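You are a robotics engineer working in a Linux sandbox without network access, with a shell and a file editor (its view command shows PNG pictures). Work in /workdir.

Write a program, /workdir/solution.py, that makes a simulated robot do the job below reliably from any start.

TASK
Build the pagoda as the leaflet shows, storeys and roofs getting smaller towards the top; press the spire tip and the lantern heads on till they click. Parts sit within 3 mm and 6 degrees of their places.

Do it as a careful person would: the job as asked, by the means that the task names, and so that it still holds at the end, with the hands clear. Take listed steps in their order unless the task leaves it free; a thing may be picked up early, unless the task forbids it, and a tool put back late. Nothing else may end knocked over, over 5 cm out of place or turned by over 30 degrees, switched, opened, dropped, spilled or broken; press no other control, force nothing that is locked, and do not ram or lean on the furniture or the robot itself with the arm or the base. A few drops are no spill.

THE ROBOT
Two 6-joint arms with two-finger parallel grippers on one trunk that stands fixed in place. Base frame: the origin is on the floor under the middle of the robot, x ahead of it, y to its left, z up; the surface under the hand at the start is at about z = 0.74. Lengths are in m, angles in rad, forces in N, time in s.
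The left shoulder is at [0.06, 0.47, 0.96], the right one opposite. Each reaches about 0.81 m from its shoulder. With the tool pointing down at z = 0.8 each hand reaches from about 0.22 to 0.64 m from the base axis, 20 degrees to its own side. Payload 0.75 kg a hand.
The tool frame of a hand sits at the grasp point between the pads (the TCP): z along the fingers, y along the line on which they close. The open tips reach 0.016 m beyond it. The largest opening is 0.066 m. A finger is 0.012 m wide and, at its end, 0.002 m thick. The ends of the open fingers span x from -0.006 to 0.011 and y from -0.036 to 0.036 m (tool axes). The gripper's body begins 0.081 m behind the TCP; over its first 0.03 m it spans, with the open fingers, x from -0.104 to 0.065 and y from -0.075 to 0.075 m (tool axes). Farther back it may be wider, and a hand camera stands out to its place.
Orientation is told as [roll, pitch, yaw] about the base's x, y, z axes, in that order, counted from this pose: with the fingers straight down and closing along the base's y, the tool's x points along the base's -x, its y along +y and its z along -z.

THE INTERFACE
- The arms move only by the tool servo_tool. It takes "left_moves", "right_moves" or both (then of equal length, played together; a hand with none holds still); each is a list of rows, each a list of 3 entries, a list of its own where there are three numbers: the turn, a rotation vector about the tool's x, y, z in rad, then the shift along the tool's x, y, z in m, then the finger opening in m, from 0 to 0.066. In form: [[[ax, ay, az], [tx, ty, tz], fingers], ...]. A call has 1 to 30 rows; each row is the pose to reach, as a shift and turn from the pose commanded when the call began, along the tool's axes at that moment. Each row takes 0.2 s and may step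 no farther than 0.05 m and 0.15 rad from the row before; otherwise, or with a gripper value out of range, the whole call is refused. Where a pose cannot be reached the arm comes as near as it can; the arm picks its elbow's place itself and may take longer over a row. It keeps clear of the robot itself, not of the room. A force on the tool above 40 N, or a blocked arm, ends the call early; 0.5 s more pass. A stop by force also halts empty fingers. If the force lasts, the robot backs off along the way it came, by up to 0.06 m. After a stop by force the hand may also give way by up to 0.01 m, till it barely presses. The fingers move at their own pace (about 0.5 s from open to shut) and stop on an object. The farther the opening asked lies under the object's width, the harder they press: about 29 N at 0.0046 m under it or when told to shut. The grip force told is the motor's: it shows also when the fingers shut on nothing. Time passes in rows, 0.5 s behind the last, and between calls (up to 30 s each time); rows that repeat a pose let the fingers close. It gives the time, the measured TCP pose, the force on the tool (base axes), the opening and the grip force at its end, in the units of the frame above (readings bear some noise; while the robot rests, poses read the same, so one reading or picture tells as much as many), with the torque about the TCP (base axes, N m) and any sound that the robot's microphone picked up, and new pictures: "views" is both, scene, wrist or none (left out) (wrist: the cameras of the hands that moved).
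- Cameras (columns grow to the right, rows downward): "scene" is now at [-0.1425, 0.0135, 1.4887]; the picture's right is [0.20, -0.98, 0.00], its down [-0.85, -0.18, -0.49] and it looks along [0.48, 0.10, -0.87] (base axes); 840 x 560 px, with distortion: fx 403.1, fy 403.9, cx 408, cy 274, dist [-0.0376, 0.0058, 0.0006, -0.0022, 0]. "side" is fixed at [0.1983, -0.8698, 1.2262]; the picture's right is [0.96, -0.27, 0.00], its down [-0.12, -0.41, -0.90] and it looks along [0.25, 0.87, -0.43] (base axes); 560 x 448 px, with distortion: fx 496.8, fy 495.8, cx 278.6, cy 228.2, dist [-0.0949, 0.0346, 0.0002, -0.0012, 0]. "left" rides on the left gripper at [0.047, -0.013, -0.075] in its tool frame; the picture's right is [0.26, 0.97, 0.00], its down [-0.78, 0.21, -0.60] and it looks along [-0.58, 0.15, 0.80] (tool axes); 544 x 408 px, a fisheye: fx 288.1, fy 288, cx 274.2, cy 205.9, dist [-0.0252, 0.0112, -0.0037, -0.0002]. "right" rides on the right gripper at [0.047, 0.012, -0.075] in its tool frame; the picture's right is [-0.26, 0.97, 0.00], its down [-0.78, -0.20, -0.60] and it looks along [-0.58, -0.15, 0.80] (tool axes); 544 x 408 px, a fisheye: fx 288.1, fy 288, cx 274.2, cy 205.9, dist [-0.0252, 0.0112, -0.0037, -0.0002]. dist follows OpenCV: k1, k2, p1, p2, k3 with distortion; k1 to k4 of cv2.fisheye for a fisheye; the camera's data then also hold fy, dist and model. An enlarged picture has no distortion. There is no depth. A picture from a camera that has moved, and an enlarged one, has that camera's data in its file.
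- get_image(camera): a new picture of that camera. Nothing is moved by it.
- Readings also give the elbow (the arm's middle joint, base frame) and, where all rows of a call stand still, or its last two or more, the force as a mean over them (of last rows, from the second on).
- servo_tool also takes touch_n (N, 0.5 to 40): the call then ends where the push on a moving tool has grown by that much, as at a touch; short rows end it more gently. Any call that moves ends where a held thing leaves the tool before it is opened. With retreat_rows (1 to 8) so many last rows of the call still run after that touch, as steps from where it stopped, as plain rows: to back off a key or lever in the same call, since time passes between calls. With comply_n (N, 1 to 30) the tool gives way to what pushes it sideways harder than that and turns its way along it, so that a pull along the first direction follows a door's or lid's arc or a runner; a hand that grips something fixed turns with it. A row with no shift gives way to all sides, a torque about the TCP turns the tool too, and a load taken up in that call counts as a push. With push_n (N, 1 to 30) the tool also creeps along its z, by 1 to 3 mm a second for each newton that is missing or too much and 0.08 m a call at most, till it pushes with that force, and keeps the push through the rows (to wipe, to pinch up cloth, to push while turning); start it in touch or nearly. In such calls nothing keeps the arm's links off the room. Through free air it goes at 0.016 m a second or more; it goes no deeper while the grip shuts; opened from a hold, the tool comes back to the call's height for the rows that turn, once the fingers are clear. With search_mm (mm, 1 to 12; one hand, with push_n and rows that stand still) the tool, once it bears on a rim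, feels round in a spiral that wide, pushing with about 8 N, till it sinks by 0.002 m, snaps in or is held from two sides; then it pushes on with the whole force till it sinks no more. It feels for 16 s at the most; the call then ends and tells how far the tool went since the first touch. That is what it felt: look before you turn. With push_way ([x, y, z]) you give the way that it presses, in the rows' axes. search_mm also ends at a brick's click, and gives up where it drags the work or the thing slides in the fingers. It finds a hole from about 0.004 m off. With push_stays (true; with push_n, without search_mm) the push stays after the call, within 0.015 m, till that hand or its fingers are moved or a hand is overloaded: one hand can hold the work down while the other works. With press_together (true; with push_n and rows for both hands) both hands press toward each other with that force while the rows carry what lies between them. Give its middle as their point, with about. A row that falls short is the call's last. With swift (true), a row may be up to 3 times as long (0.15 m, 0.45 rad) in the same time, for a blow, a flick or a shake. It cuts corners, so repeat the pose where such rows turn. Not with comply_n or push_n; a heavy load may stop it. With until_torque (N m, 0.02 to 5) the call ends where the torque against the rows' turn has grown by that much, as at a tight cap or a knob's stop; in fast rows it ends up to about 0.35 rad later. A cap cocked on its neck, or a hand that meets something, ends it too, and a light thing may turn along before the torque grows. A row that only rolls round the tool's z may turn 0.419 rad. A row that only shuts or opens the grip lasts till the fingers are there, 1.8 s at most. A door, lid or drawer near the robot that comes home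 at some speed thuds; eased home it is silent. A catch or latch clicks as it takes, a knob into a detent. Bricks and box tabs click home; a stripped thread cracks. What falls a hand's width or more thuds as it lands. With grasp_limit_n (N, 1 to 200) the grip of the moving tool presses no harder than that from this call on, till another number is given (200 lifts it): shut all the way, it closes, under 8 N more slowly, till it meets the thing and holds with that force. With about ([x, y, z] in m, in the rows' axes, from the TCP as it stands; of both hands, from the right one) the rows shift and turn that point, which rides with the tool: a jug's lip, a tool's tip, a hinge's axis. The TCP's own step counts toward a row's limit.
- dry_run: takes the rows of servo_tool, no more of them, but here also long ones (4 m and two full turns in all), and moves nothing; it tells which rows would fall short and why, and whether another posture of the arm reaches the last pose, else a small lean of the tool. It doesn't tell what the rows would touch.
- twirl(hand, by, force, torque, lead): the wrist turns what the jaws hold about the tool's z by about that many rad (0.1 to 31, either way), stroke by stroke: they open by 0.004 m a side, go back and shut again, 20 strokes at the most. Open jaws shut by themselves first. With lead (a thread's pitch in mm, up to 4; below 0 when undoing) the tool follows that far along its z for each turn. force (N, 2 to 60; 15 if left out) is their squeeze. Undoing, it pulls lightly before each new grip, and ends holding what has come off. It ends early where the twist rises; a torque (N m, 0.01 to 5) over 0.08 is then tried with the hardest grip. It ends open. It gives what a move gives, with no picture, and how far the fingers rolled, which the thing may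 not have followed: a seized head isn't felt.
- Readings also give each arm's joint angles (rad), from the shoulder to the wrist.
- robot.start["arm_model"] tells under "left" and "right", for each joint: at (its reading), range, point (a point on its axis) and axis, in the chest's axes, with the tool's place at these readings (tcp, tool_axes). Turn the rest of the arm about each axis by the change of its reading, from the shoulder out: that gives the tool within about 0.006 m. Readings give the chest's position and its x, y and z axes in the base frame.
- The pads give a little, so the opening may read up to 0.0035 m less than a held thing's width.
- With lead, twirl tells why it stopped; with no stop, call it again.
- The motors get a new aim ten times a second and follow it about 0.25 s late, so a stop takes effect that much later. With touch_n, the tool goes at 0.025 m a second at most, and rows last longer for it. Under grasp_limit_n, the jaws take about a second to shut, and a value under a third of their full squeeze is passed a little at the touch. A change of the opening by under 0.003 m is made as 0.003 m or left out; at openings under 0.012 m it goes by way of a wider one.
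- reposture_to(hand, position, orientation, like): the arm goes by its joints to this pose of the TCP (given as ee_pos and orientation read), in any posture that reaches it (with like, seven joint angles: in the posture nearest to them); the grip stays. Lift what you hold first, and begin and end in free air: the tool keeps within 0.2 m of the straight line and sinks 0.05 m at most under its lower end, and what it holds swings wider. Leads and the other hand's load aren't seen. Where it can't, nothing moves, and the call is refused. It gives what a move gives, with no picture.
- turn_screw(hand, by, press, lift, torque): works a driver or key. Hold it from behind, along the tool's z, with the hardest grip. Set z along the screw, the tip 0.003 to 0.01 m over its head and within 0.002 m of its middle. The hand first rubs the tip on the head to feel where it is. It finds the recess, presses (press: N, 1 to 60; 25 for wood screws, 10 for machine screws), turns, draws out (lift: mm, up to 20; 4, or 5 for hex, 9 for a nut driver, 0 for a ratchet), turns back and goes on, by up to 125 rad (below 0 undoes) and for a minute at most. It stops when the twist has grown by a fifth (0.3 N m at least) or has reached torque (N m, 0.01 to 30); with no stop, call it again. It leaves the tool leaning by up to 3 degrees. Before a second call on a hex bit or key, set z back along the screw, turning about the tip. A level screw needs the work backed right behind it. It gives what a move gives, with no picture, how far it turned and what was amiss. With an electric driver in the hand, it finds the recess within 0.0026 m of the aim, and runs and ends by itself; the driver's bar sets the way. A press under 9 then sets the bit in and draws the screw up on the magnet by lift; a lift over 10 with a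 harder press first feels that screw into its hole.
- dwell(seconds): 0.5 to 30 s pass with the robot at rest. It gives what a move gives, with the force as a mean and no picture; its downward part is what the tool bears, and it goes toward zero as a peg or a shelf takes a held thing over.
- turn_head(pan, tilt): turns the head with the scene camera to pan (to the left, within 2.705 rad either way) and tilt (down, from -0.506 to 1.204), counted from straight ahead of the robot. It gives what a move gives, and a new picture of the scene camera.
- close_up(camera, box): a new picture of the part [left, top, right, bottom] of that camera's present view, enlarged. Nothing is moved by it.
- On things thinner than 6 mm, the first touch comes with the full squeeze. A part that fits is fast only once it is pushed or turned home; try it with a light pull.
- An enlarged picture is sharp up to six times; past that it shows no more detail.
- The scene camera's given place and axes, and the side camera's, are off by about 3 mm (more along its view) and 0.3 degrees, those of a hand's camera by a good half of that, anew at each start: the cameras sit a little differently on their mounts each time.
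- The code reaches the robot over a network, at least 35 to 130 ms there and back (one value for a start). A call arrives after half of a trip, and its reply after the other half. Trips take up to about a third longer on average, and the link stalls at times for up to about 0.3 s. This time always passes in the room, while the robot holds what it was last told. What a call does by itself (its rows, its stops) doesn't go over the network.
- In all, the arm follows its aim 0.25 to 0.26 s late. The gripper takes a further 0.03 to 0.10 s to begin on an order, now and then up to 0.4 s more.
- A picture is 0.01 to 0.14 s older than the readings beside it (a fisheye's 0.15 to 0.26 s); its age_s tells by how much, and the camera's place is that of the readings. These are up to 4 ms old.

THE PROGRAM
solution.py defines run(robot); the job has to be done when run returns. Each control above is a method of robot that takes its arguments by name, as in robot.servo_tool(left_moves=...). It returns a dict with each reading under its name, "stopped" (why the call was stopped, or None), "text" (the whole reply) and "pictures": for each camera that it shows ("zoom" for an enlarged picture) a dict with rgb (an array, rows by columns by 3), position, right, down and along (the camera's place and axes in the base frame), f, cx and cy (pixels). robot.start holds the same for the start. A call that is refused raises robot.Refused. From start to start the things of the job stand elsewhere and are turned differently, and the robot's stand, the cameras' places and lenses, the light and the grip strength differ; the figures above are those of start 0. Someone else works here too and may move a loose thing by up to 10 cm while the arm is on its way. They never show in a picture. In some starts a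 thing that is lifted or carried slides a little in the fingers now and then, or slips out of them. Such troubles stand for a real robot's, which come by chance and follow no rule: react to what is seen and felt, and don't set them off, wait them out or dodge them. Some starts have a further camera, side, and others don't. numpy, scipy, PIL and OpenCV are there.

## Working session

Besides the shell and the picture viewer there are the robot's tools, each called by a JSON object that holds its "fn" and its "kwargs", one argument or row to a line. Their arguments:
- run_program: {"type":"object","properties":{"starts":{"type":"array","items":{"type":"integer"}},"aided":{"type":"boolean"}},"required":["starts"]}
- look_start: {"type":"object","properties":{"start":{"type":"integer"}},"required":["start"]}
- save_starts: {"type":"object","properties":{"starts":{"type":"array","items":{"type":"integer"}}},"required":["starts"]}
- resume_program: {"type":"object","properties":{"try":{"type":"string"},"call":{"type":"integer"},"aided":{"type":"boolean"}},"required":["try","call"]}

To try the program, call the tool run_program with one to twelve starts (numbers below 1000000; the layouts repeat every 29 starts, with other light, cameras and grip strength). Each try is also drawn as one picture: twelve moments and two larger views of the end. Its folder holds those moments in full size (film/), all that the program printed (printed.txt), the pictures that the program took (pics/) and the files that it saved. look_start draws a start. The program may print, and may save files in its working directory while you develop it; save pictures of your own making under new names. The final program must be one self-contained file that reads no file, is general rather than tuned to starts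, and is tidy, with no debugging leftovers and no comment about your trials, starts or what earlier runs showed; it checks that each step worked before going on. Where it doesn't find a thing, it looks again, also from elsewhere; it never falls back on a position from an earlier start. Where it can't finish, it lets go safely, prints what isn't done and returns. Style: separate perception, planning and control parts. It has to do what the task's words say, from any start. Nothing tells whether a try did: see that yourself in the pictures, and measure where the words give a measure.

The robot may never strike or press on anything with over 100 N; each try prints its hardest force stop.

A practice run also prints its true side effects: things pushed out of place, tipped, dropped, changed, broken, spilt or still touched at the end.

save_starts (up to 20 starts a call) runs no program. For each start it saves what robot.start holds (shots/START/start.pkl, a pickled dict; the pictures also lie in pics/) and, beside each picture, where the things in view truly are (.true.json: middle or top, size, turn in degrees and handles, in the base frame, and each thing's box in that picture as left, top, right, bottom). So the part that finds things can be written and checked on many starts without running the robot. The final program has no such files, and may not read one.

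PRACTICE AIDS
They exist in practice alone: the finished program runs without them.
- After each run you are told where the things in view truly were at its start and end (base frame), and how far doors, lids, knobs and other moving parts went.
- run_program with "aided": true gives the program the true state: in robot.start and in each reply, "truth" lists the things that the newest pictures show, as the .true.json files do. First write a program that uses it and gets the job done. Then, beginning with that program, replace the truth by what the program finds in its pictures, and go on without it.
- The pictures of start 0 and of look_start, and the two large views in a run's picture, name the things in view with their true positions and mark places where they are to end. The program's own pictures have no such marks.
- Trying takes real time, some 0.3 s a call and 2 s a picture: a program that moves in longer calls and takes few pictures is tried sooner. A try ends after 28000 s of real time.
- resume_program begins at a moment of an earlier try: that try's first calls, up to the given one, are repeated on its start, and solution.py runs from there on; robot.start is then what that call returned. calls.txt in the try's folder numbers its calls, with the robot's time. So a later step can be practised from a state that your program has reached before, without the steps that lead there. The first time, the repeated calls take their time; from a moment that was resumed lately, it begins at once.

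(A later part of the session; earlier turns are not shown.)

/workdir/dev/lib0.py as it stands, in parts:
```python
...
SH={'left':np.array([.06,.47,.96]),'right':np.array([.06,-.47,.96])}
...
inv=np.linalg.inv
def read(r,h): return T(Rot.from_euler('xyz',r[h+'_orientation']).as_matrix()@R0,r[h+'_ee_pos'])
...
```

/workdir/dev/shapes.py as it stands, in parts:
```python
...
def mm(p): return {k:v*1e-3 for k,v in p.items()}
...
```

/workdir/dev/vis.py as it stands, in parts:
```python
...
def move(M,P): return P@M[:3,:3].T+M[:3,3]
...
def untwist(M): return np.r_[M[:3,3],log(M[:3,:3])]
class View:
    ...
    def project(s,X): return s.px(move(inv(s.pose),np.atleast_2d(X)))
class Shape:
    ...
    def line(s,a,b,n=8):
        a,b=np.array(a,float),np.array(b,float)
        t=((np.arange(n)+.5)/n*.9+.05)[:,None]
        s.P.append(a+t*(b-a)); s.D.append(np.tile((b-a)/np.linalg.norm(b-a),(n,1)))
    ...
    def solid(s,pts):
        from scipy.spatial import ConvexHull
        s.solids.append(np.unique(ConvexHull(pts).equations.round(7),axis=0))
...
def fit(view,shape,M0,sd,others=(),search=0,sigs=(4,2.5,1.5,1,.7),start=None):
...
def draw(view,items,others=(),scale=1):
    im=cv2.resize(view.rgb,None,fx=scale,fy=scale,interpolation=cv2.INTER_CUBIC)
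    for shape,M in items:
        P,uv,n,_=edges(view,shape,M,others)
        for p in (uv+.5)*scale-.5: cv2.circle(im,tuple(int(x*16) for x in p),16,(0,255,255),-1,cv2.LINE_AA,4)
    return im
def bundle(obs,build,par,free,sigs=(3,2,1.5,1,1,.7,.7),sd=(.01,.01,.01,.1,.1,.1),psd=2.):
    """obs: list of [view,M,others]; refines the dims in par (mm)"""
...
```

{"fn": "run_program", "kwargs": {
  "starts": [1,3,5,8,9,12,14,24,26,28],
  "aided": true
}}

```text
start 1: the program ran to its end; ended at 57 s after 34 calls; force stops 0; side effects: none; picture: runs/010_start1/film.png
truly, at the start (base frame, m): pagoda base middle [0.421, 0.079, 0.76], turned 98.0 degrees; stone stairs middle [0.286, -0.109, 0.761], turned -36.0 degrees; first storey middle [0.599, -0.284, 0.752], turned -102.0 degrees; first roof middle [0.507, 0.262, 0.762], turned -90.0 degrees; second storey middle [0.425, -0.1, 0.758], turned -90.0 degrees; second roof middle [0.368, 0.258, 0.762], turned -90.0 degrees; third storey middle [0.536, -0.363, 0.752], turned 178.0 degrees; third roof middle [0.518, 0.397, 0.762], turned -3.0 degrees; fourth storey middle [0.635, -0.183, 0.752], turned 26.0 degrees; fourth roof middle [0.293, 0.408, 0.762], turned -90.0 degrees; fifth storey middle [0.5, -0.185, 0.758], turned -90.0 degrees; fifth roof middle [0.403, 0.408, 0.765], turned -90.0 degrees; spire middle [0.425, -0.275, 0.777], turned -90.0 degrees; spire ring middle [0.35, -0.1, 0.752], turned -90.0 degrees; spire ring middle [0.361, -0.146, 0.752], turned -141.0 degrees; spire ring middle [0.491, -0.289, 0.752], turned -3.0 degrees
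truly, at the end (base frame, m): pagoda base middle [0.421, 0.079, 0.76], turned 98.0 degrees; stone stairs middle [0.286, -0.109, 0.761], turned -36.0 degrees; first storey middle [0.599, -0.284, 0.752], turned -102.0 degrees; first roof middle [0.507, 0.262, 0.762], turned -90.0 degrees; second storey middle [0.425, -0.1, 0.758], turned -90.0 degrees; second roof middle [0.368, 0.258, 0.762], turned -90.0 degrees; third storey middle [0.536, -0.363, 0.752], turned 178.0 degrees; third roof middle [0.518, 0.397, 0.762], turned -3.0 degrees; fourth storey middle [0.635, -0.183, 0.752], turned 26.0 degrees; fourth roof middle [0.293, 0.408, 0.762], turned -90.0 degrees; fifth storey middle [0.5, -0.185, 0.758], turned -90.0 degrees; fifth roof middle [0.403, 0.408, 0.765], turned -90.0 degrees; spire middle [0.425, -0.275, 0.777], turned -90.0 degrees; spire ring middle [0.35, -0.1, 0.752], turned -90.0 degrees; spire ring middle [0.361, -0.146, 0.752], turned -141.0 degrees; spire ring middle [0.491, -0.289, 0.752], turned -3.0 degrees

start 3: the program ran to its end; ended at 8 s after 8 calls; force stops 0; side effects: none; picture: runs/010_start3/film.png
truly, at the start (base frame, m): pagoda base middle [0.398, 0.116, 0.76], turned 10.0 degrees; stone stairs middle [0.362, -0.052, 0.761], turned 131.0 degrees; first storey middle [0.564, -0.206, 0.758], turned -90.0 degrees; first roof middle [0.557, 0.312, 0.762], turned -90.0 degrees; second storey middle [0.493, -0.059, 0.758], turned 80.0 degrees; second roof middle [0.35, 0.303, 0.762], turned 32.0 degrees; third storey middle [0.6, -0.303, 0.752], turned -114.0 degrees; third roof middle [0.567, 0.458, 0.762], turned -90.0 degrees; fourth storey middle [0.564, -0.036, 0.758], turned -90.0 degrees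; fourth roof middle [0.351, 0.472, 0.762], turned 20.0 degrees; fifth storey middle [0.674, -0.116, 0.752], turned 144.0 degrees; fifth roof middle [0.453, 0.458, 0.765], turned -90.0 degrees; spire middle [0.489, -0.211, 0.777], turned -90.0 degrees; spire ring middle [0.414, -0.036, 0.752], turned -90.0 degrees; spire ring middle [0.43, -0.111, 0.752], turned 43.0 degrees; spire ring middle [0.491, -0.132, 0.752], turned -165.0 degrees
truly, at the end (base frame, m): pagoda base middle [0.398, 0.116, 0.76], turned 10.0 degrees; stone stairs middle [0.362, -0.052, 0.761], turned 131.0 degrees; first storey middle [0.564, -0.206, 0.758], turned -90.0 degrees; first roof middle [0.557, 0.312, 0.762], turned -90.0 degrees; second storey middle [0.493, -0.059, 0.758], turned 80.0 degrees; second roof middle [0.35, 0.303, 0.762], turned 32.0 degrees; third storey middle [0.6, -0.303, 0.752], turned -114.0 degrees; third roof middle [0.567, 0.458, 0.762], turned -90.0 degrees; fourth storey middle [0.564, -0.036, 0.758], turned -90.0 degrees; fourth roof middle [0.351, 0.472, 0.762], turned 20.0 degrees; fifth storey middle [0.674, -0.116, 0.752], turned 144.0 degrees; fifth roof middle [0.453, 0.458, 0.765], turned -90.0 degrees; spire middle [0.489, -0.211, 0.777], turned -90.0 degrees; spire ring middle [0.414, -0.036, 0.752], turned -90.0 degrees; spire ring middle [0.43, -0.111, 0.752], turned 43.0 degrees; spire ring middle [0.491, -0.132, 0.752], turned -165.0 degrees

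start 5: the program ran to its end; ended at 7 s after 8 calls; force stops 0; side effects: none; picture: runs/010_start5/film.png
truly, at the start (base frame, m): pagoda base middle [0.454, 0.11, 0.76], turned -92.0 degrees; stone stairs middle [0.453, -0.306, 0.755], turned -25.0 degrees; first storey middle [0.55, -0.22, 0.758], turned -90.0 degrees; first roof middle [0.557, 0.312, 0.762], turned -90.0 degrees; second storey middle [0.411, -0.045, 0.758], turned 114.0 degrees; second roof middle [0.393, 0.305, 0.762], turned -28.0 degrees; third storey middle [0.475, -0.135, 0.758], turned -90.0 degrees; third roof middle [0.567, 0.458, 0.762], turned -90.0 degrees; fourth storey middle [0.556, -0.067, 0.758], turned 129.0 degrees; fourth roof middle [0.343, 0.458, 0.762], turned -90.0 degrees; fifth storey middle [0.692, -0.192, 0.752], turned 69.0 degrees; fifth roof middle [0.453, 0.458, 0.765], turned -90.0 degrees; spire middle [0.475, -0.225, 0.777], turned -90.0 degrees; spire ring middle [0.333, -0.057, 0.752], turned -113.0 degrees; spire ring middle [0.277, -0.309, 0.746], turned -133.0 degrees; spire ring middle [0.398, -0.285, 0.746], turned -88.0 degrees
truly, at the end (base frame, m): pagoda base middle [0.454, 0.11, 0.76], turned -92.0 degrees; stone stairs middle [0.453, -0.306, 0.755], turned -25.0 degrees; first storey middle [0.55, -0.22, 0.758], turned -90.0 degrees; first roof middle [0.557, 0.312, 0.762], turned -90.0 degrees; second storey middle [0.411, -0.045, 0.758], turned 114.0 degrees; second roof middle [0.393, 0.305, 0.762], turned -28.0 degrees; third storey middle [0.475, -0.135, 0.758], turned -90.0 degrees; third roof middle [0.567, 0.458, 0.762], turned -90.0 degrees; fourth storey middle [0.556, -0.067, 0.758], turned 129.0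 degrees; fourth roof middle [0.343, 0.458, 0.762], turned -90.0 degrees; fifth storey middle [0.692, -0.192, 0.752], turned 69.0 degrees; fifth roof middle [0.453, 0.458, 0.765], turned -90.0 degrees; spire middle [0.475, -0.225, 0.777], turned -90.0 degrees; spire ring middle [0.333, -0.057, 0.752], turned -113.0 degrees; spire ring middle [0.277, -0.309, 0.746], turned -133.0 degrees; spire ring middle [0.398, -0.285, 0.746], turned -88.0 degrees

start 8: the program ran to its end; ended at 7 s after 8 calls; force stops 0; side effects: none; picture: runs/010_start8/film.png
truly, at the start (base frame, m): pagoda base middle [0.38, 0.265, 0.76], turned -85.0 degrees; stone stairs middle [0.301, 0.067, 0.761], turned -27.0 degrees; first storey middle [0.609, -0.07, 0.752], turned 147.0 degrees; first roof middle [0.519, 0.468, 0.762], turned -85.0 degrees; second storey middle [0.392, -0.158, 0.752], turned -140.0 degrees; second roof middle [0.38, 0.452, 0.762], turned -85.0 degrees; third storey middle [0.435, 0.017, 0.758], turned 13.0 degrees; third roof middle [0.516, 0.615, 0.762], turned -85.0 degrees; fourth storey middle [0.5, 0.1, 0.758], turned -90.0 degrees; fourth roof middle [0.293, 0.595, 0.762], turned -85.0 degrees; fifth storey middle [0.516, 0.03, 0.758], turned -85.0 degrees; fifth roof middle [0.402, 0.605, 0.765], turned -85.0 degrees; spire middle [0.425, -0.075, 0.777], turned -90.0 degrees; spire ring middle [0.383, 0.114, 0.752], turned 72.0 degrees; spire ring middle [0.35, 0.045, 0.752], turned -90.0 degrees; spire ring middle [0.279, -0.059, 0.752], turned -151.0 degrees
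truly, at the end (base frame, m): pagoda base middle [0.38, 0.265, 0.76], turned -85.0 degrees; stone stairs middle [0.301, 0.067, 0.761], turned -27.0 degrees; first storey middle [0.609, -0.07, 0.752], turned 147.0 degrees; first roof middle [0.519, 0.468, 0.762], turned -85.0 degrees; second storey middle [0.392, -0.158, 0.752], turned -140.0 degrees; second roof middle [0.38, 0.452, 0.762], turned -85.0 degrees; third storey middle [0.435, 0.017, 0.758], turned 13.0 degrees; third roof middle [0.516, 0.615, 0.762], turned -85.0 degrees; fourth storey middle [0.5, 0.1, 0.758], turned -90.0 degrees; fourth roof middle [0.293, 0.595, 0.762], turned -85.0 degrees; fifth storey middle [0.516, 0.03, 0.758], turned -85.0 degrees; fifth roof middle [0.402, 0.605, 0.765], turned -85.0 degrees; spire middle [0.425, -0.075, 0.777], turned -90.0 degrees; spire ring middle [0.383, 0.114, 0.752], turned 72.0 degrees; spire ring middle [0.35, 0.045, 0.752], turned -90.0 degrees; spire ring middle [0.279, -0.059, 0.752], turned -151.0 degrees

start 9: the program ran to its end; ended at 9 s after 9 calls; force stops 0; side effects: none; picture: runs/010_start9/film.png
truly, at the start (base frame, m): pagoda base middle [0.439, 0.107, 0.76], turned 86.0 degrees; stone stairs middle [0.35, -0.07, 0.761], turned 123.0 degrees; first storey middle [0.542, -0.134, 0.758], turned 86.0 degrees; first roof middle [0.566, 0.315, 0.762], turned -84.0 degrees; second storey middle [0.57, -0.314, 0.752], turned 179.0 degrees; second roof middle [0.428, 0.296, 0.762], turned -84.0 degrees; third storey middle [0.475, -0.135, 0.758], turned -90.0 degrees; third roof middle [0.729, 0.453, 0.756], turned 159.0 degrees; fourth storey middle [0.55, -0.05, 0.758], turned -90.0 degrees; fourth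 roof middle [0.381, 0.531, 0.757], turned -54.0 degrees; fifth storey middle [0.649, -0.167, 0.752], turned -162.0 degrees; fifth roof middle [0.518, 0.459, 0.765], turned -127.0 degrees; spire middle [0.475, -0.225, 0.777], turned -90.0 degrees; spire ring middle [0.304, -0.077, 0.752], turned 5.0 degrees; spire ring middle [0.415, -0.12, 0.752], turned -28.0 degrees; spire ring middle [0.422, -0.217, 0.752], turned -25.0 degrees
truly, at the end (base frame, m): pagoda base middle [0.439, 0.107, 0.76], turned 86.0 degrees; stone stairs middle [0.35, -0.07, 0.761], turned 123.0 degrees; first storey middle [0.542, -0.134, 0.758], turned 86.0 degrees; first roof middle [0.566, 0.315, 0.762], turned -84.0 degrees; second storey middle [0.57, -0.314, 0.752], turned 179.0 degrees; second roof middle [0.428, 0.296, 0.762], turned -84.0 degrees; third storey middle [0.475, -0.135, 0.758], turned -90.0 degrees; third roof middle [0.729, 0.453, 0.756], turned 159.0 degrees; fourth storey middle [0.55, -0.05, 0.758], turned -90.0 degrees; fourth roof middle [0.381, 0.531, 0.757], turned -54.0 degrees; fifth storey middle [0.649, -0.167, 0.752], turned -162.0 degrees; fifth roof middle [0.518, 0.459, 0.765], turned -127.0 degrees; spire middle [0.475, -0.225, 0.777], turned -90.0 degrees; spire ring middle [0.304, -0.077, 0.752], turned 5.0 degrees; spire ring middle [0.415, -0.12, 0.752], turned -28.0 degrees; spire ring middle [0.422, -0.217, 0.752], turned -25.0 degrees

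start 12: the program ran to its end; ended at 8 s after 8 calls; force stops 0; side effects: none; picture: runs/010_start12/film.png
truly, at the start (base frame, m): pagoda base middle [0.413, 0.245, 0.76], turned -90.0 degrees; stone stairs middle [0.28, 0.1, 0.761], turned -90.0 degrees; first storey middle [0.5, -0.07, 0.758], turned -90.0 degrees; first roof middle [0.5, 0.449, 0.762], turned 98.0 degrees; second storey middle [0.425, 0.1, 0.758], turned -90.0 degrees; second roof middle [0.364, 0.465, 0.762], turned -86.0 degrees; third storey middle [0.408, 0.03, 0.758], turned -173.0 degrees; third roof middle [0.541, 0.579, 0.762], turned -97.0 degrees; fourth storey middle [0.5, 0.1, 0.758], turned -90.0 degrees; fourth roof middle [0.271, 0.68, 0.757], turned -3.0 degrees; fifth storey middle [0.521, 0.026, 0.758], turned -60.0 degrees; fifth roof middle [0.384, 0.595, 0.765], turned 93.0 degrees; spire middle [0.425, -0.075, 0.777], turned -90.0 degrees; spire ring middle [0.351, 0.068, 0.752], turned -100.0 degrees; spire ring middle [0.517, -0.151, 0.746], turned -70.0 degrees; spire ring middle [0.316, 0.001, 0.752], turned 15.0 degrees
truly, at the end (base frame, m): pagoda base middle [0.413, 0.245, 0.76], turned -90.0 degrees; stone stairs middle [0.28, 0.1, 0.761], turned -90.0 degrees; first storey middle [0.5, -0.07, 0.758], turned -90.0 degrees; first roof middle [0.5, 0.449, 0.762], turned 98.0 degrees; second storey middle [0.425, 0.1, 0.758], turned -90.0 degrees; second roof middle [0.364, 0.465, 0.762], turned -86.0 degrees; third storey middle [0.408, 0.03, 0.758], turned -173.0 degrees; third roof middle [0.541, 0.579, 0.762], turned -97.0 degrees; fourth storey middle [0.5, 0.1, 0.758], turned -90.0 degrees; fourth roof middle [0.271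, 0.68, 0.757], turned -3.0 degrees; fifth storey middle [0.521, 0.026, 0.758], turned -60.0 degrees; fifth roof middle [0.384, 0.595, 0.765], turned 93.0 degrees; spire middle [0.425, -0.075, 0.777], turned -90.0 degrees; spire ring middle [0.351, 0.068, 0.752], turned -100.0 degrees; spire ring middle [0.517, -0.151, 0.746], turned -70.0 degrees; spire ring middle [0.316, 0.001, 0.752], turned 15.0 degrees

start 14: the program ran to its end; ended at 8 s after 8 calls; force stops 0; side effects: none; picture: runs/010_start14/film.png
truly, at the start (base frame, m): pagoda base middle [0.462, 0.19, 0.76], turned -82.0 degrees; stone stairs middle [0.367, 0.001, 0.761], turned 170.0 degrees; first storey middle [0.55, -0.17, 0.758], turned -90.0 degrees; first roof middle [0.552, 0.379, 0.762], turned -95.0 degrees; second storey middle [0.475, 0.0, 0.758], turned -90.0 degrees; second roof middle [0.413, 0.386, 0.762], turned -95.0 degrees; third storey middle [0.475, -0.085, 0.758], turned -90.0 degrees; third roof middle [0.574, 0.523, 0.762], turned -95.0 degrees; fourth storey middle [0.55, 0.0, 0.758], turned -90.0 degrees; fourth roof middle [0.351, 0.542, 0.762], turned -95.0 degrees; fifth storey middle [0.577, -0.071, 0.758], turned 76.0 degrees; fifth roof middle [0.454, 0.562, 0.765], turned -179.0 degrees; spire middle [0.475, -0.175, 0.777], turned -90.0 degrees; spire ring middle [0.544, -0.262, 0.746], turned -44.0 degrees; spire ring middle [0.4, -0.055, 0.752], turned -90.0 degrees; spire ring middle [0.44, -0.24, 0.746], turned 64.0 degrees
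truly, at the end (base frame, m): pagoda base middle [0.462, 0.19, 0.76], turned -82.0 degrees; stone stairs middle [0.367, 0.001, 0.761], turned 170.0 degrees; first storey middle [0.55, -0.17, 0.758], turned -90.0 degrees; first roof middle [0.552, 0.379, 0.762], turned -95.0 degrees; second storey middle [0.475, 0.0, 0.758], turned -90.0 degrees; second roof middle [0.413, 0.386, 0.762], turned -95.0 degrees; third storey middle [0.475, -0.085, 0.758], turned -90.0 degrees; third roof middle [0.574, 0.523, 0.762], turned -95.0 degrees; fourth storey middle [0.55, 0.0, 0.758], turned -90.0 degrees; fourth roof middle [0.351, 0.542, 0.762], turned -95.0 degrees; fifth storey middle [0.577, -0.071, 0.758], turned 76.0 degrees; fifth roof middle [0.454, 0.562, 0.765], turned -179.0 degrees; spire middle [0.475, -0.175, 0.777], turned -90.0 degrees; spire ring middle [0.544, -0.262, 0.746], turned -44.0 degrees; spire ring middle [0.4, -0.055, 0.752], turned -90.0 degrees; spire ring middle [0.44, -0.24, 0.746], turned 64.0 degrees

start 24: the program ran to its end; ended at 8 s after 8 calls; force stops 0; side effects: none; picture: runs/010_start24/film.png
truly, at the start (base frame, m): pagoda base middle [0.405, 0.164, 0.76], turned -83.0 degrees; stone stairs middle [0.28, 0.0, 0.761], turned -90.0 degrees; first storey middle [0.5, -0.17, 0.758], turned -90.0 degrees; first roof middle [0.516, 0.334, 0.762], turned -176.0 degrees; second storey middle [0.425, 0.0, 0.758], turned -90.0 degrees; second roof middle [0.379, 0.358, 0.762], turned -92.0 degrees; third storey middle [0.425, -0.085, 0.758], turned -90.0 degrees; third roof middle [0.558, 0.5, 0.762], turned 9.0 degrees; fourth storey middle [0.491, -0.018, 0.758], turned 56.0 degrees; fourth roof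 middle [0.308, 0.51, 0.762], turned -92.0 degrees; fifth storey middle [0.599, -0.12, 0.752], turned -4.0 degrees; fifth roof middle [0.416, 0.592, 0.759], turned -119.0 degrees; spire middle [0.425, -0.175, 0.777], turned -90.0 degrees; spire ring middle [0.398, -0.258, 0.746], turned 136.0 degrees; spire ring middle [0.35, -0.055, 0.752], turned -90.0 degrees; spire ring middle [0.364, -0.106, 0.752], turned -5.0 degrees
truly, at the end (base frame, m): pagoda base middle [0.405, 0.164, 0.76], turned -83.0 degrees; stone stairs middle [0.28, 0.0, 0.761], turned -90.0 degrees; first storey middle [0.5, -0.17, 0.758], turned -90.0 degrees; first roof middle [0.516, 0.334, 0.762], turned -176.0 degrees; second storey middle [0.425, 0.0, 0.758], turned -90.0 degrees; second roof middle [0.379, 0.358, 0.762], turned -92.0 degrees; third storey middle [0.425, -0.085, 0.758], turned -90.0 degrees; third roof middle [0.558, 0.5, 0.762], turned 9.0 degrees; fourth storey middle [0.491, -0.018, 0.758], turned 56.0 degrees; fourth roof middle [0.308, 0.51, 0.762], turned -92.0 degrees; fifth storey middle [0.599, -0.12, 0.752], turned -4.0 degrees; fifth roof middle [0.416, 0.592, 0.759], turned -119.0 degrees; spire middle [0.425, -0.175, 0.777], turned -90.0 degrees; spire ring middle [0.398, -0.258, 0.746], turned 136.0 degrees; spire ring middle [0.35, -0.055, 0.752], turned -90.0 degrees; spire ring middle [0.364, -0.106, 0.752], turned -5.0 degrees

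start 26: the program ran to its end; ended at 9 s after 8 calls; force stops 0; side effects: none; picture: runs/010_start26/film.png
truly, at the start (base frame, m): pagoda base middle [0.46, 0.17, 0.76], turned -90.0 degrees; stone stairs middle [0.302, -0.046, 0.761], turned 74.0 degrees; first storey middle [0.545, -0.162, 0.758], turned -90.0 degrees; first roof middle [0.565, 0.362, 0.762], turned -86.0 degrees; second storey middle [0.469, 0.008, 0.758], turned -90.0 degrees; second roof middle [0.427, 0.348, 0.762], turned -86.0 degrees; third storey middle [0.442, -0.07, 0.758], turned -17.0 degrees; third roof middle [0.699, 0.514, 0.756], turned -105.0 degrees; fourth storey middle [0.551, -0.09, 0.758], turned 22.0 degrees; fourth roof middle [0.341, 0.492, 0.762], turned -86.0 degrees; fifth storey middle [0.652, -0.135, 0.752], turned -57.0 degrees; fifth roof middle [0.524, 0.502, 0.765], turned 54.0 degrees; spire middle [0.47, -0.167, 0.777], turned -90.0 degrees; spire ring middle [0.392, -0.011, 0.752], turned -71.0 degrees; spire ring middle [0.576, -0.25, 0.746], turned 147.0 degrees; spire ring middle [0.452, -0.128, 0.752], turned -80.0 degrees
truly, at the end (base frame, m): pagoda base middle [0.46, 0.17, 0.76], turned -90.0 degrees; stone stairs middle [0.302, -0.046, 0.761], turned 74.0 degrees; first storey middle [0.545, -0.162, 0.758], turned -90.0 degrees; first roof middle [0.565, 0.362, 0.762], turned -86.0 degrees; second storey middle [0.469, 0.008, 0.758], turned -90.0 degrees; second roof middle [0.427, 0.348, 0.762], turned -86.0 degrees; third storey middle [0.442, -0.07, 0.758], turned -17.0 degrees; third roof middle [0.699, 0.514, 0.756], turned -105.0 degrees; fourth storey middle [0.551, -0.09, 0.758], turned 22.0 degrees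; fourth roof middle [0.341, 0.492, 0.762], turned -86.0 degrees; fifth storey middle [0.652, -0.135, 0.752], turned -57.0 degrees; fifth roof middle [0.524, 0.502, 0.765], turned 54.0 degrees; spire middle [0.47, -0.167, 0.777], turned -90.0 degrees; spire ring middle [0.392, -0.011, 0.752], turned -71.0 degrees; spire ring middle [0.576, -0.25, 0.746], turned 147.0 degrees; spire ring middle [0.452, -0.128, 0.752], turned -80.0 degrees

start 28: the program ran to its end; ended at 9 s after 9 calls; force stops 0; side effects: none; picture: runs/010_start28/film.png
truly, at the start (base frame, m): pagoda base middle [0.499, 0.06, 0.76], turned 177.0 degrees; stone stairs middle [0.363, -0.193, 0.761], turned 172.0 degrees; first storey middle [0.6, -0.27, 0.758], turned -90.0 degrees; first roof middle [0.607, 0.262, 0.762], turned -90.0 degrees; second storey middle [0.525, -0.1, 0.758], turned -90.0 degrees; second roof middle [0.473, 0.28, 0.762], turned 7.0 degrees; third storey middle [0.515, -0.165, 0.758], turned -93.0 degrees; third roof middle [0.633, 0.409, 0.762], turned -146.0 degrees; fourth storey middle [0.601, -0.158, 0.758], turned 123.0 degrees; fourth roof middle [0.372, 0.482, 0.757], turned 88.0 degrees; fifth storey middle [0.689, -0.224, 0.752], turned 106.0 degrees; fifth roof middle [0.493, 0.495, 0.759], turned 102.0 degrees; spire middle [0.525, -0.275, 0.777], turned -90.0 degrees; spire ring middle [0.45, -0.1, 0.752], turned -90.0 degrees; spire ring middle [0.464, -0.171, 0.752], turned -91.0 degrees; spire ring middle [0.502, -0.232, 0.752], turned 51.0 degrees
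truly, at the end (base frame, m): pagoda base middle [0.499, 0.06, 0.76], turned 177.0 degrees; stone stairs middle [0.363, -0.193, 0.761], turned 172.0 degrees; first storey middle [0.6, -0.27, 0.758], turned -90.0 degrees; first roof middle [0.607, 0.262, 0.762], turned -90.0 degrees; second storey middle [0.525, -0.1, 0.758], turned -90.0 degrees; second roof middle [0.473, 0.28, 0.762], turned 7.0 degrees; third storey middle [0.515, -0.165, 0.758], turned -93.0 degrees; third roof middle [0.633, 0.409, 0.762], turned -146.0 degrees; fourth storey middle [0.601, -0.158, 0.758], turned 123.0 degrees; fourth roof middle [0.372, 0.482, 0.757], turned 88.0 degrees; fifth storey middle [0.689, -0.224, 0.752], turned 106.0 degrees; fifth roof middle [0.493, 0.495, 0.759], turned 102.0 degrees; spire middle [0.525, -0.275, 0.777], turned -90.0 degrees; spire ring middle [0.45, -0.1, 0.752], turned -90.0 degrees; spire ring middle [0.464, -0.171, 0.752], turned -91.0 degrees; spire ring middle [0.502, -0.232, 0.752], turned 51.0 degrees
```

```bash
cd /workdir/dev && cat > m9.py <<'E'
from vis import *
rec=pickle.load(open('../runs/010_start1/rec.pkl','rb'))
g=lambda im:(255*(im/255.)**.55).astype(np.uint8)
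ims=[g(cv2.resize(r[1]['rgb'][:,138:702] if r[1]['rgb'].shape[1]>600 else r[1]['rgb'],(500,500),interpolation=cv2.INTER_AREA)) for r in rec]
w=[g(cv2.resize(rec[i][0]['pictures']['left']['rgb'],(667,500))) for i in (0,1,4)]
cv2.imwrite('../pics/m.png',np.vstack([np.hstack(ims[:4]),np.hstack(ims[4:8]),np.hstack(w)[:,:2000]])[:,:,::-1])
for r in rec: print(r[0]['left_grip_width'],r[0]['left_grip_force'],r[0]['left_ee_pos'],r[0]['left_orientation'])
E
python m9.py
```

```text
0.0661 0.1 [0.2779, 0.102, 1.0827] [-0.004, -0.003, -0.005]
0.0194 0.1 [0.2782, 0.1015, 1.0825] [-0.003, -0.003, -0.002]
0.0661 0.0 [0.2792, 0.101, 1.0825] [0.009, -0.007, -1.567]
0.0661 0.0 [0.2789, 0.1012, 1.0817] [-0.007, 0.005, 1.564]
0.0 20.3 [0.2787, 0.1008, 1.0817] [0.004, 0.009, 2.604]
0.0655 0.1 [0.3285, 0.0574, 0.9555] [-0.002, -0.014, -1.009]
0.0655 0.1 [0.3286, 0.0591, 0.9543] [-0.007, -0.001, 0.56]
0.0203 0.0 [0.3286, 0.0591, 0.9543] [-0.007, -0.001, 0.56]
```

View /workdir/pics/m.png

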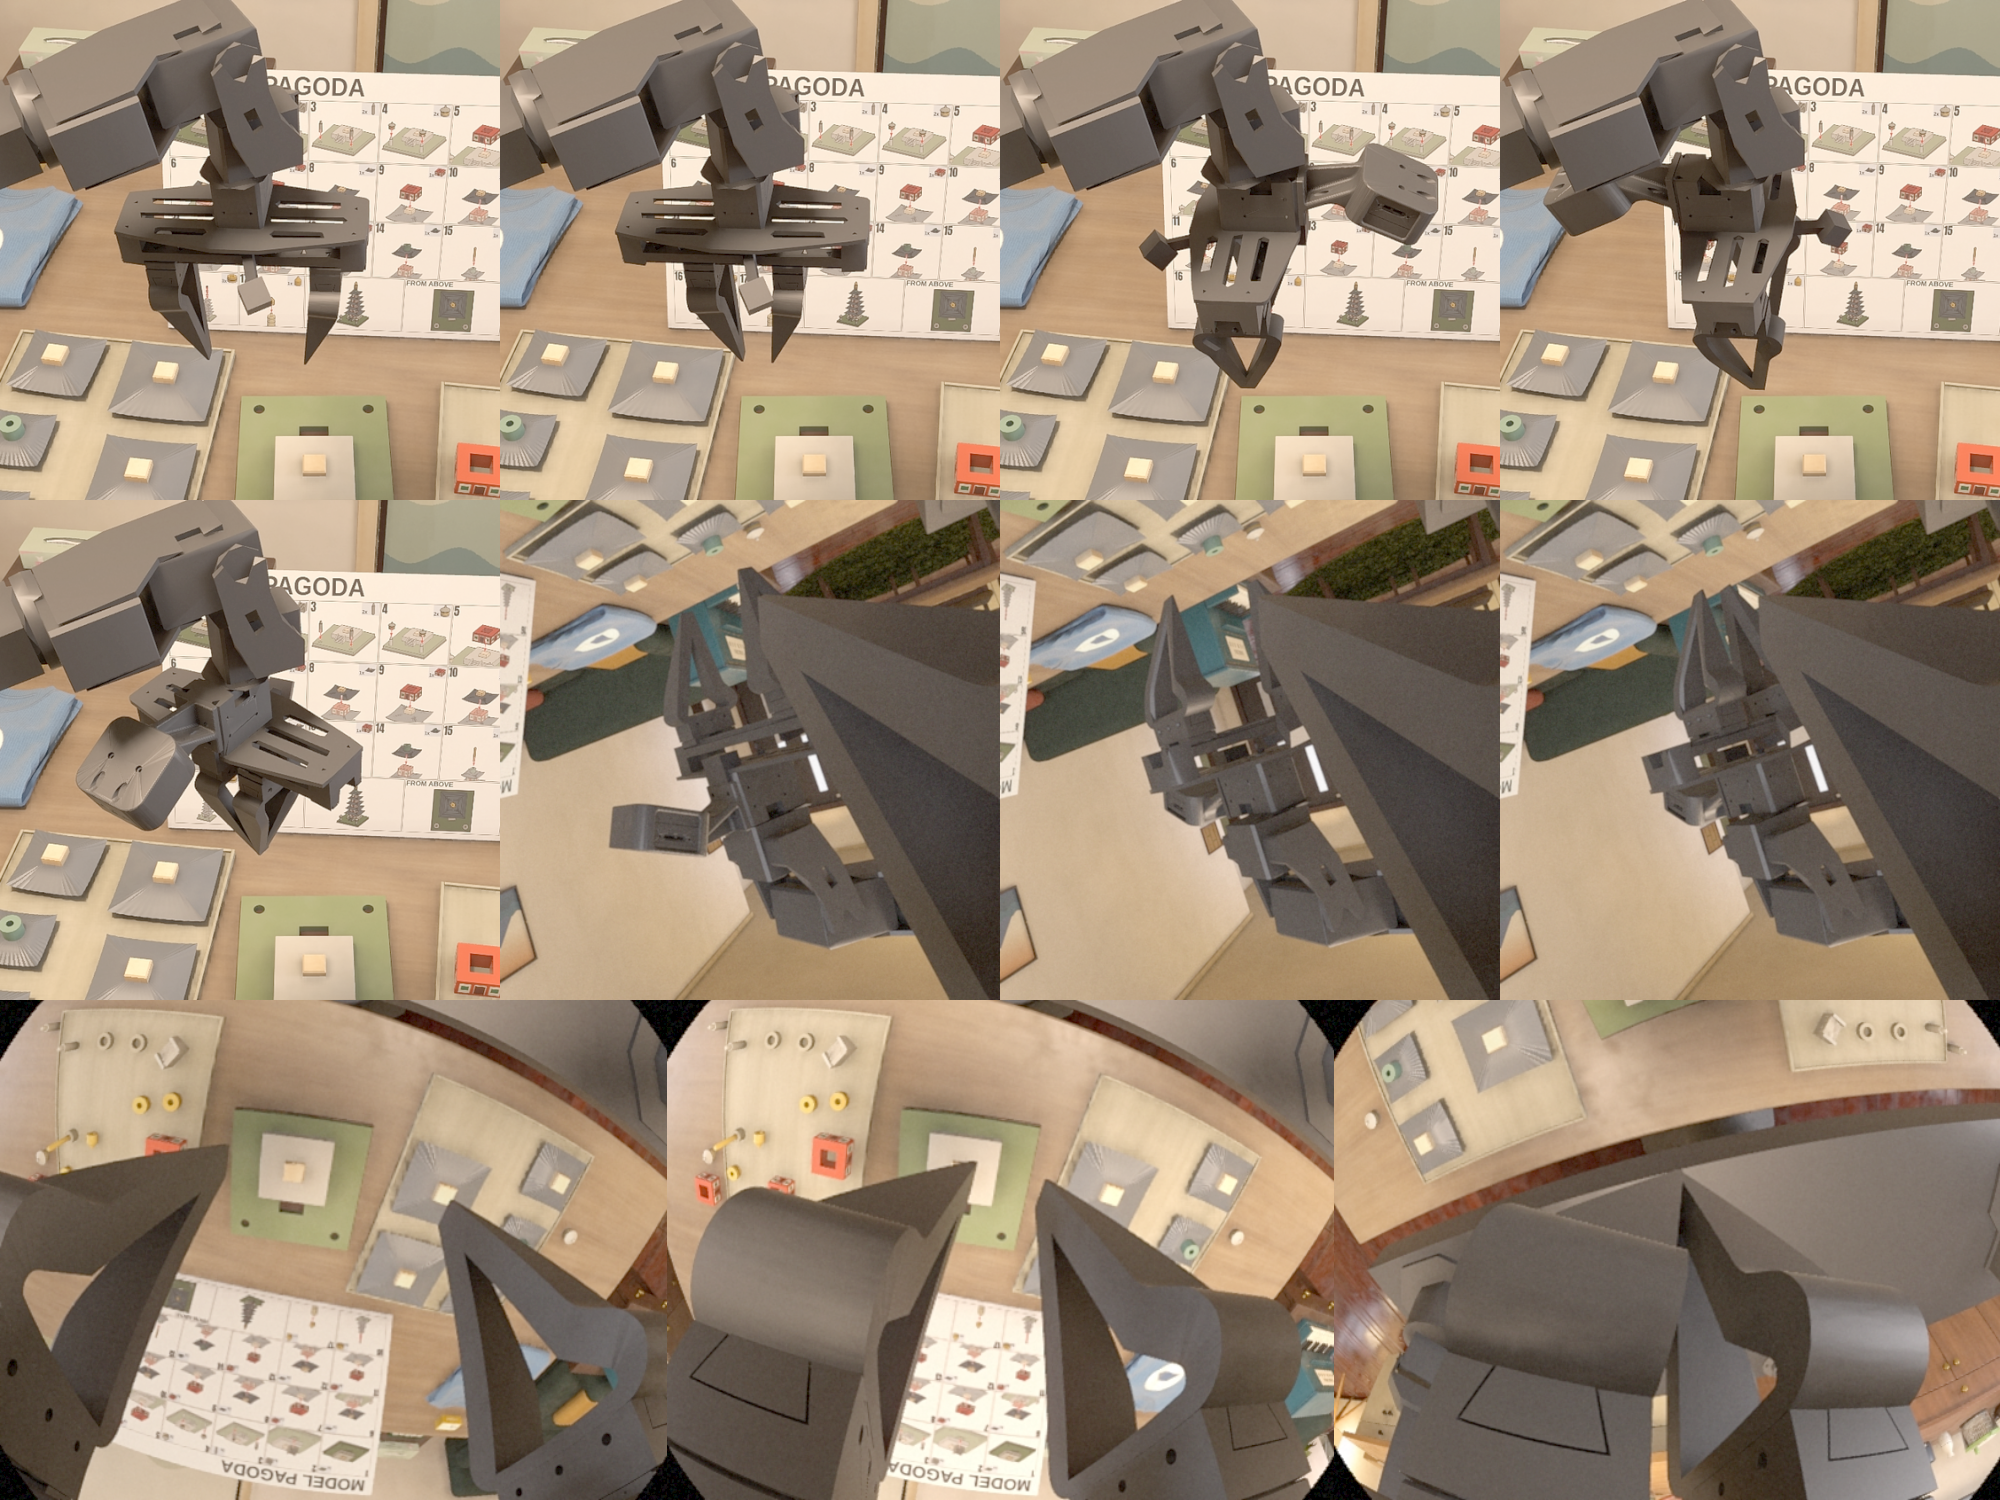

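```bash
cd /workdir/dev && cat > m10.py <<'E'
from vis import *
out=[]
for h,sg in (('left',1),('right',-1)):
    acc=0;mounts=[]
    X,Z=np.meshgrid(np.arange(-.05,.05,.000125),np.arange(.03,-.08,-.000125))
    for s in range(29):
        st=pickle.load(open(f'../shots/{s}/start.pkl','rb')); v=View(st['pictures'][h]); H=read(st,h)
        mounts.append(untwist(inv(H)@v.pose))
        P=np.stack([X,0*X+sg*.033,Z],-1).reshape(-1,3)
        uv=v.project(move(H,P)).reshape(*X.shape,2).astype(np.float32)
        im=cv2.remap(v.rgb,uv[...,0],uv[...,1],cv2.INTER_LINEAR).astype(float)
        if s in (1,2): out.append(im)
        acc=acc+im/29
    out.append(acc); print(h,np.mean(mounts,0).round(4),np.std(mounts,0).round(4))
ims=[]
for im in out:
    im=(255*(im/255.)**.5).astype(np.uint8)
    for x in range(-40,50,10): cv2.line(im,(int((x+50)*8),0),(int((x+50)*8),880),(0,255,255) if x else (255,0,0),1)
    for z in range(-70,30,10): cv2.line(im,(0,int((30-z)*8)),(800,int((30-z)*8)),(0,255,255) if z else (255,0,0),1)
    ims.append(im)
cv2.imwrite('../pics/m.png',cv2.resize(np.hstack([ims[0],ims[2],ims[5]]),None,fx=.75,fy=.75,interpolation=cv2.INTER_AREA)[:,:,::-1])
E
python m10.py
```

```text
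left [ 0.0481 -0.0119 -0.0758 -0.5439 -0.4186  1.2643] [0.0002 0.0002 0.0002 0.0013 0.0011 0.0009]
right [ 0.0472  0.0125 -0.0756 -0.4484 -0.5824  1.7593] [0.0002 0.0002 0.0002 0.0011 0.0011 0.0007]
```

View /workdir/pics/m.png

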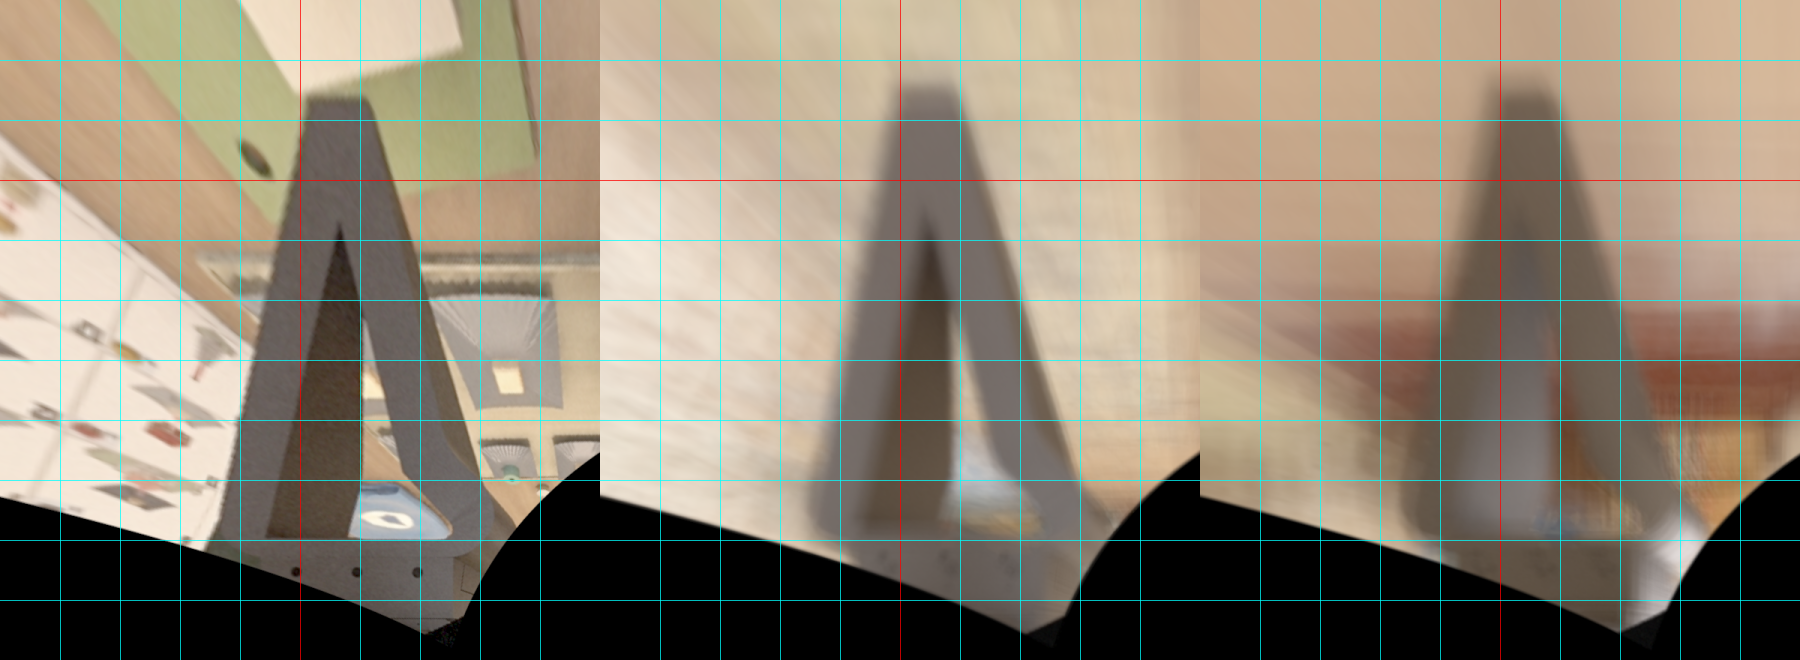

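```bash
cd /workdir/dev && cat > a8.py <<'E'
from shapes import *
np.set_printoptions(precision=2,suppress=True,linewidth=170)
F=dict(x0=-1,x1=9.5,zt=15.5,xa=-13.5,xb=23.5,xh=4.5,zh=-6,xl=-6,xr=16,t0=2,tb=17,y0=0,y1=0)
def fingers(p,w):
    p=mm(p);s=Shape()
    for sg in (-1,1):
        def V(x,y,z): return np.array([x,sg*(w/2+y+p['y0']+p['y1']*(.016-z)/.06),z])
        a,b=V(p['x0'],0,p['zt']),V(p['x1'],0,p['zt']); A,B=V(p['xa'],0,-.05),V(p['xb'],0,-.04)
        h=V(p['xh'],0,p['zh']); bo,Bo=V(p['x1'],p['t0'],p['zt']),V(p['xb'],p['tb'],-.04)
        s.line(a,b,5);s.line(a,A,14);s.line(b,B,14);s.line(h,V(p['xl'],0,-.055),10);s.line(h,V(p['xr'],0,-.042),10);s.line(bo,Bo,14)
        s.solid([a,b,A,B,bo,Bo,V(p['x0'],p['t0'],p['zt']),V(p['xa'],p['tb'],-.05)])
    return s
obs=[];ws=[];Z0=[]
for s in range(0,29):
    st=pickle.load(open(f'../shots/{s}/start.pkl','rb'))
    for h in SH:
        v=View(st['pictures'][h]); v.pose=inv(read(st,h))@v.pose
        M,H,q=fit(v,fingers(F,.066),np.eye(4),[.0015]*3+[.005]*3,search=10,sigs=(4,3,2,1.5,1))
        obs.append([v,M,()])
par=bundle(obs,lambda p:fingers(p,.066),F,['x1','xa','xb','xh','zh','xl','xr','t0','tb'],sigs=(3,2,1.5,1,1,.7),sd=[.001]*3+[.002]*3)
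for o in obs: o[1]=fit(o[0],fingers(par,.066),np.eye(4),[.0015]*3+[.003]*3,start=o[1],sigs=(2,1,.7))[0]
E=np.array([untwist(o[1]) for o in obs])*1e3
for k in (0,1): print(np.median(E[k::2],0),E[k::2].std(0))
rec=pickle.load(open('../runs/010_start1/rec.pkl','rb')); ims=[]
for i in (0,1,4):
    r=rec[i][0]; v=View(r['pictures']['left']); v.pose=inv(read(r,'left'))@v.pose; sh=fingers(par,r['left_grip_width'])
    M,H,q=fit(v,sh,np.eye(4),[.0015]*3+[.003]*3,start=obs[2][1],sigs=(3,2,1,.7)); print(untwist(M)*1e3,q)
    ims.append(draw(v,[(sh,obs[2][1])],scale=1.2))
ims=[(255*(im/255.)**.6).astype(np.uint8) for im in ims]
cv2.imwrite('../pics/m.png',np.hstack(ims)[:,:,::-1])
E
time python a8.py
```

```text
{'x1': '9.07~0.03', 'xa': '-12.07~0.04', 'xb': '22.48~0.03', 'xh': '4.96~0.02', 'zh': '-6.17~0.06', 'xl': '-4.45~0.03', 'xr': '14.63~0.03', 't0': '1.04~0.06', 'tb': '16.87~0.04'} [0.78 0.38]
[ 0.37 -0.93  0.28 -5.95  0.45 -1.3 ] [1.02 0.78 1.22 1.45 0.97 1.08]
[-0.24  1.2  -0.02  4.91 -0.66  1.74] [1.28 0.67 0.96 1.17 0.62 1.26]
[ 1.79 -0.83  0.13 -3.    2.34 -1.19] 0.6412091620720881
[ 2.35 -0.45  0.2  -1.18 -0.52  0.52] 0.46218898665915625
[ 2.37 -1.27  1.08 -0.67 -2.03 -0.1 ] 0.5595190724296303
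real	0m2.583s
user	0m2.527s
sys	0m0.244s
```

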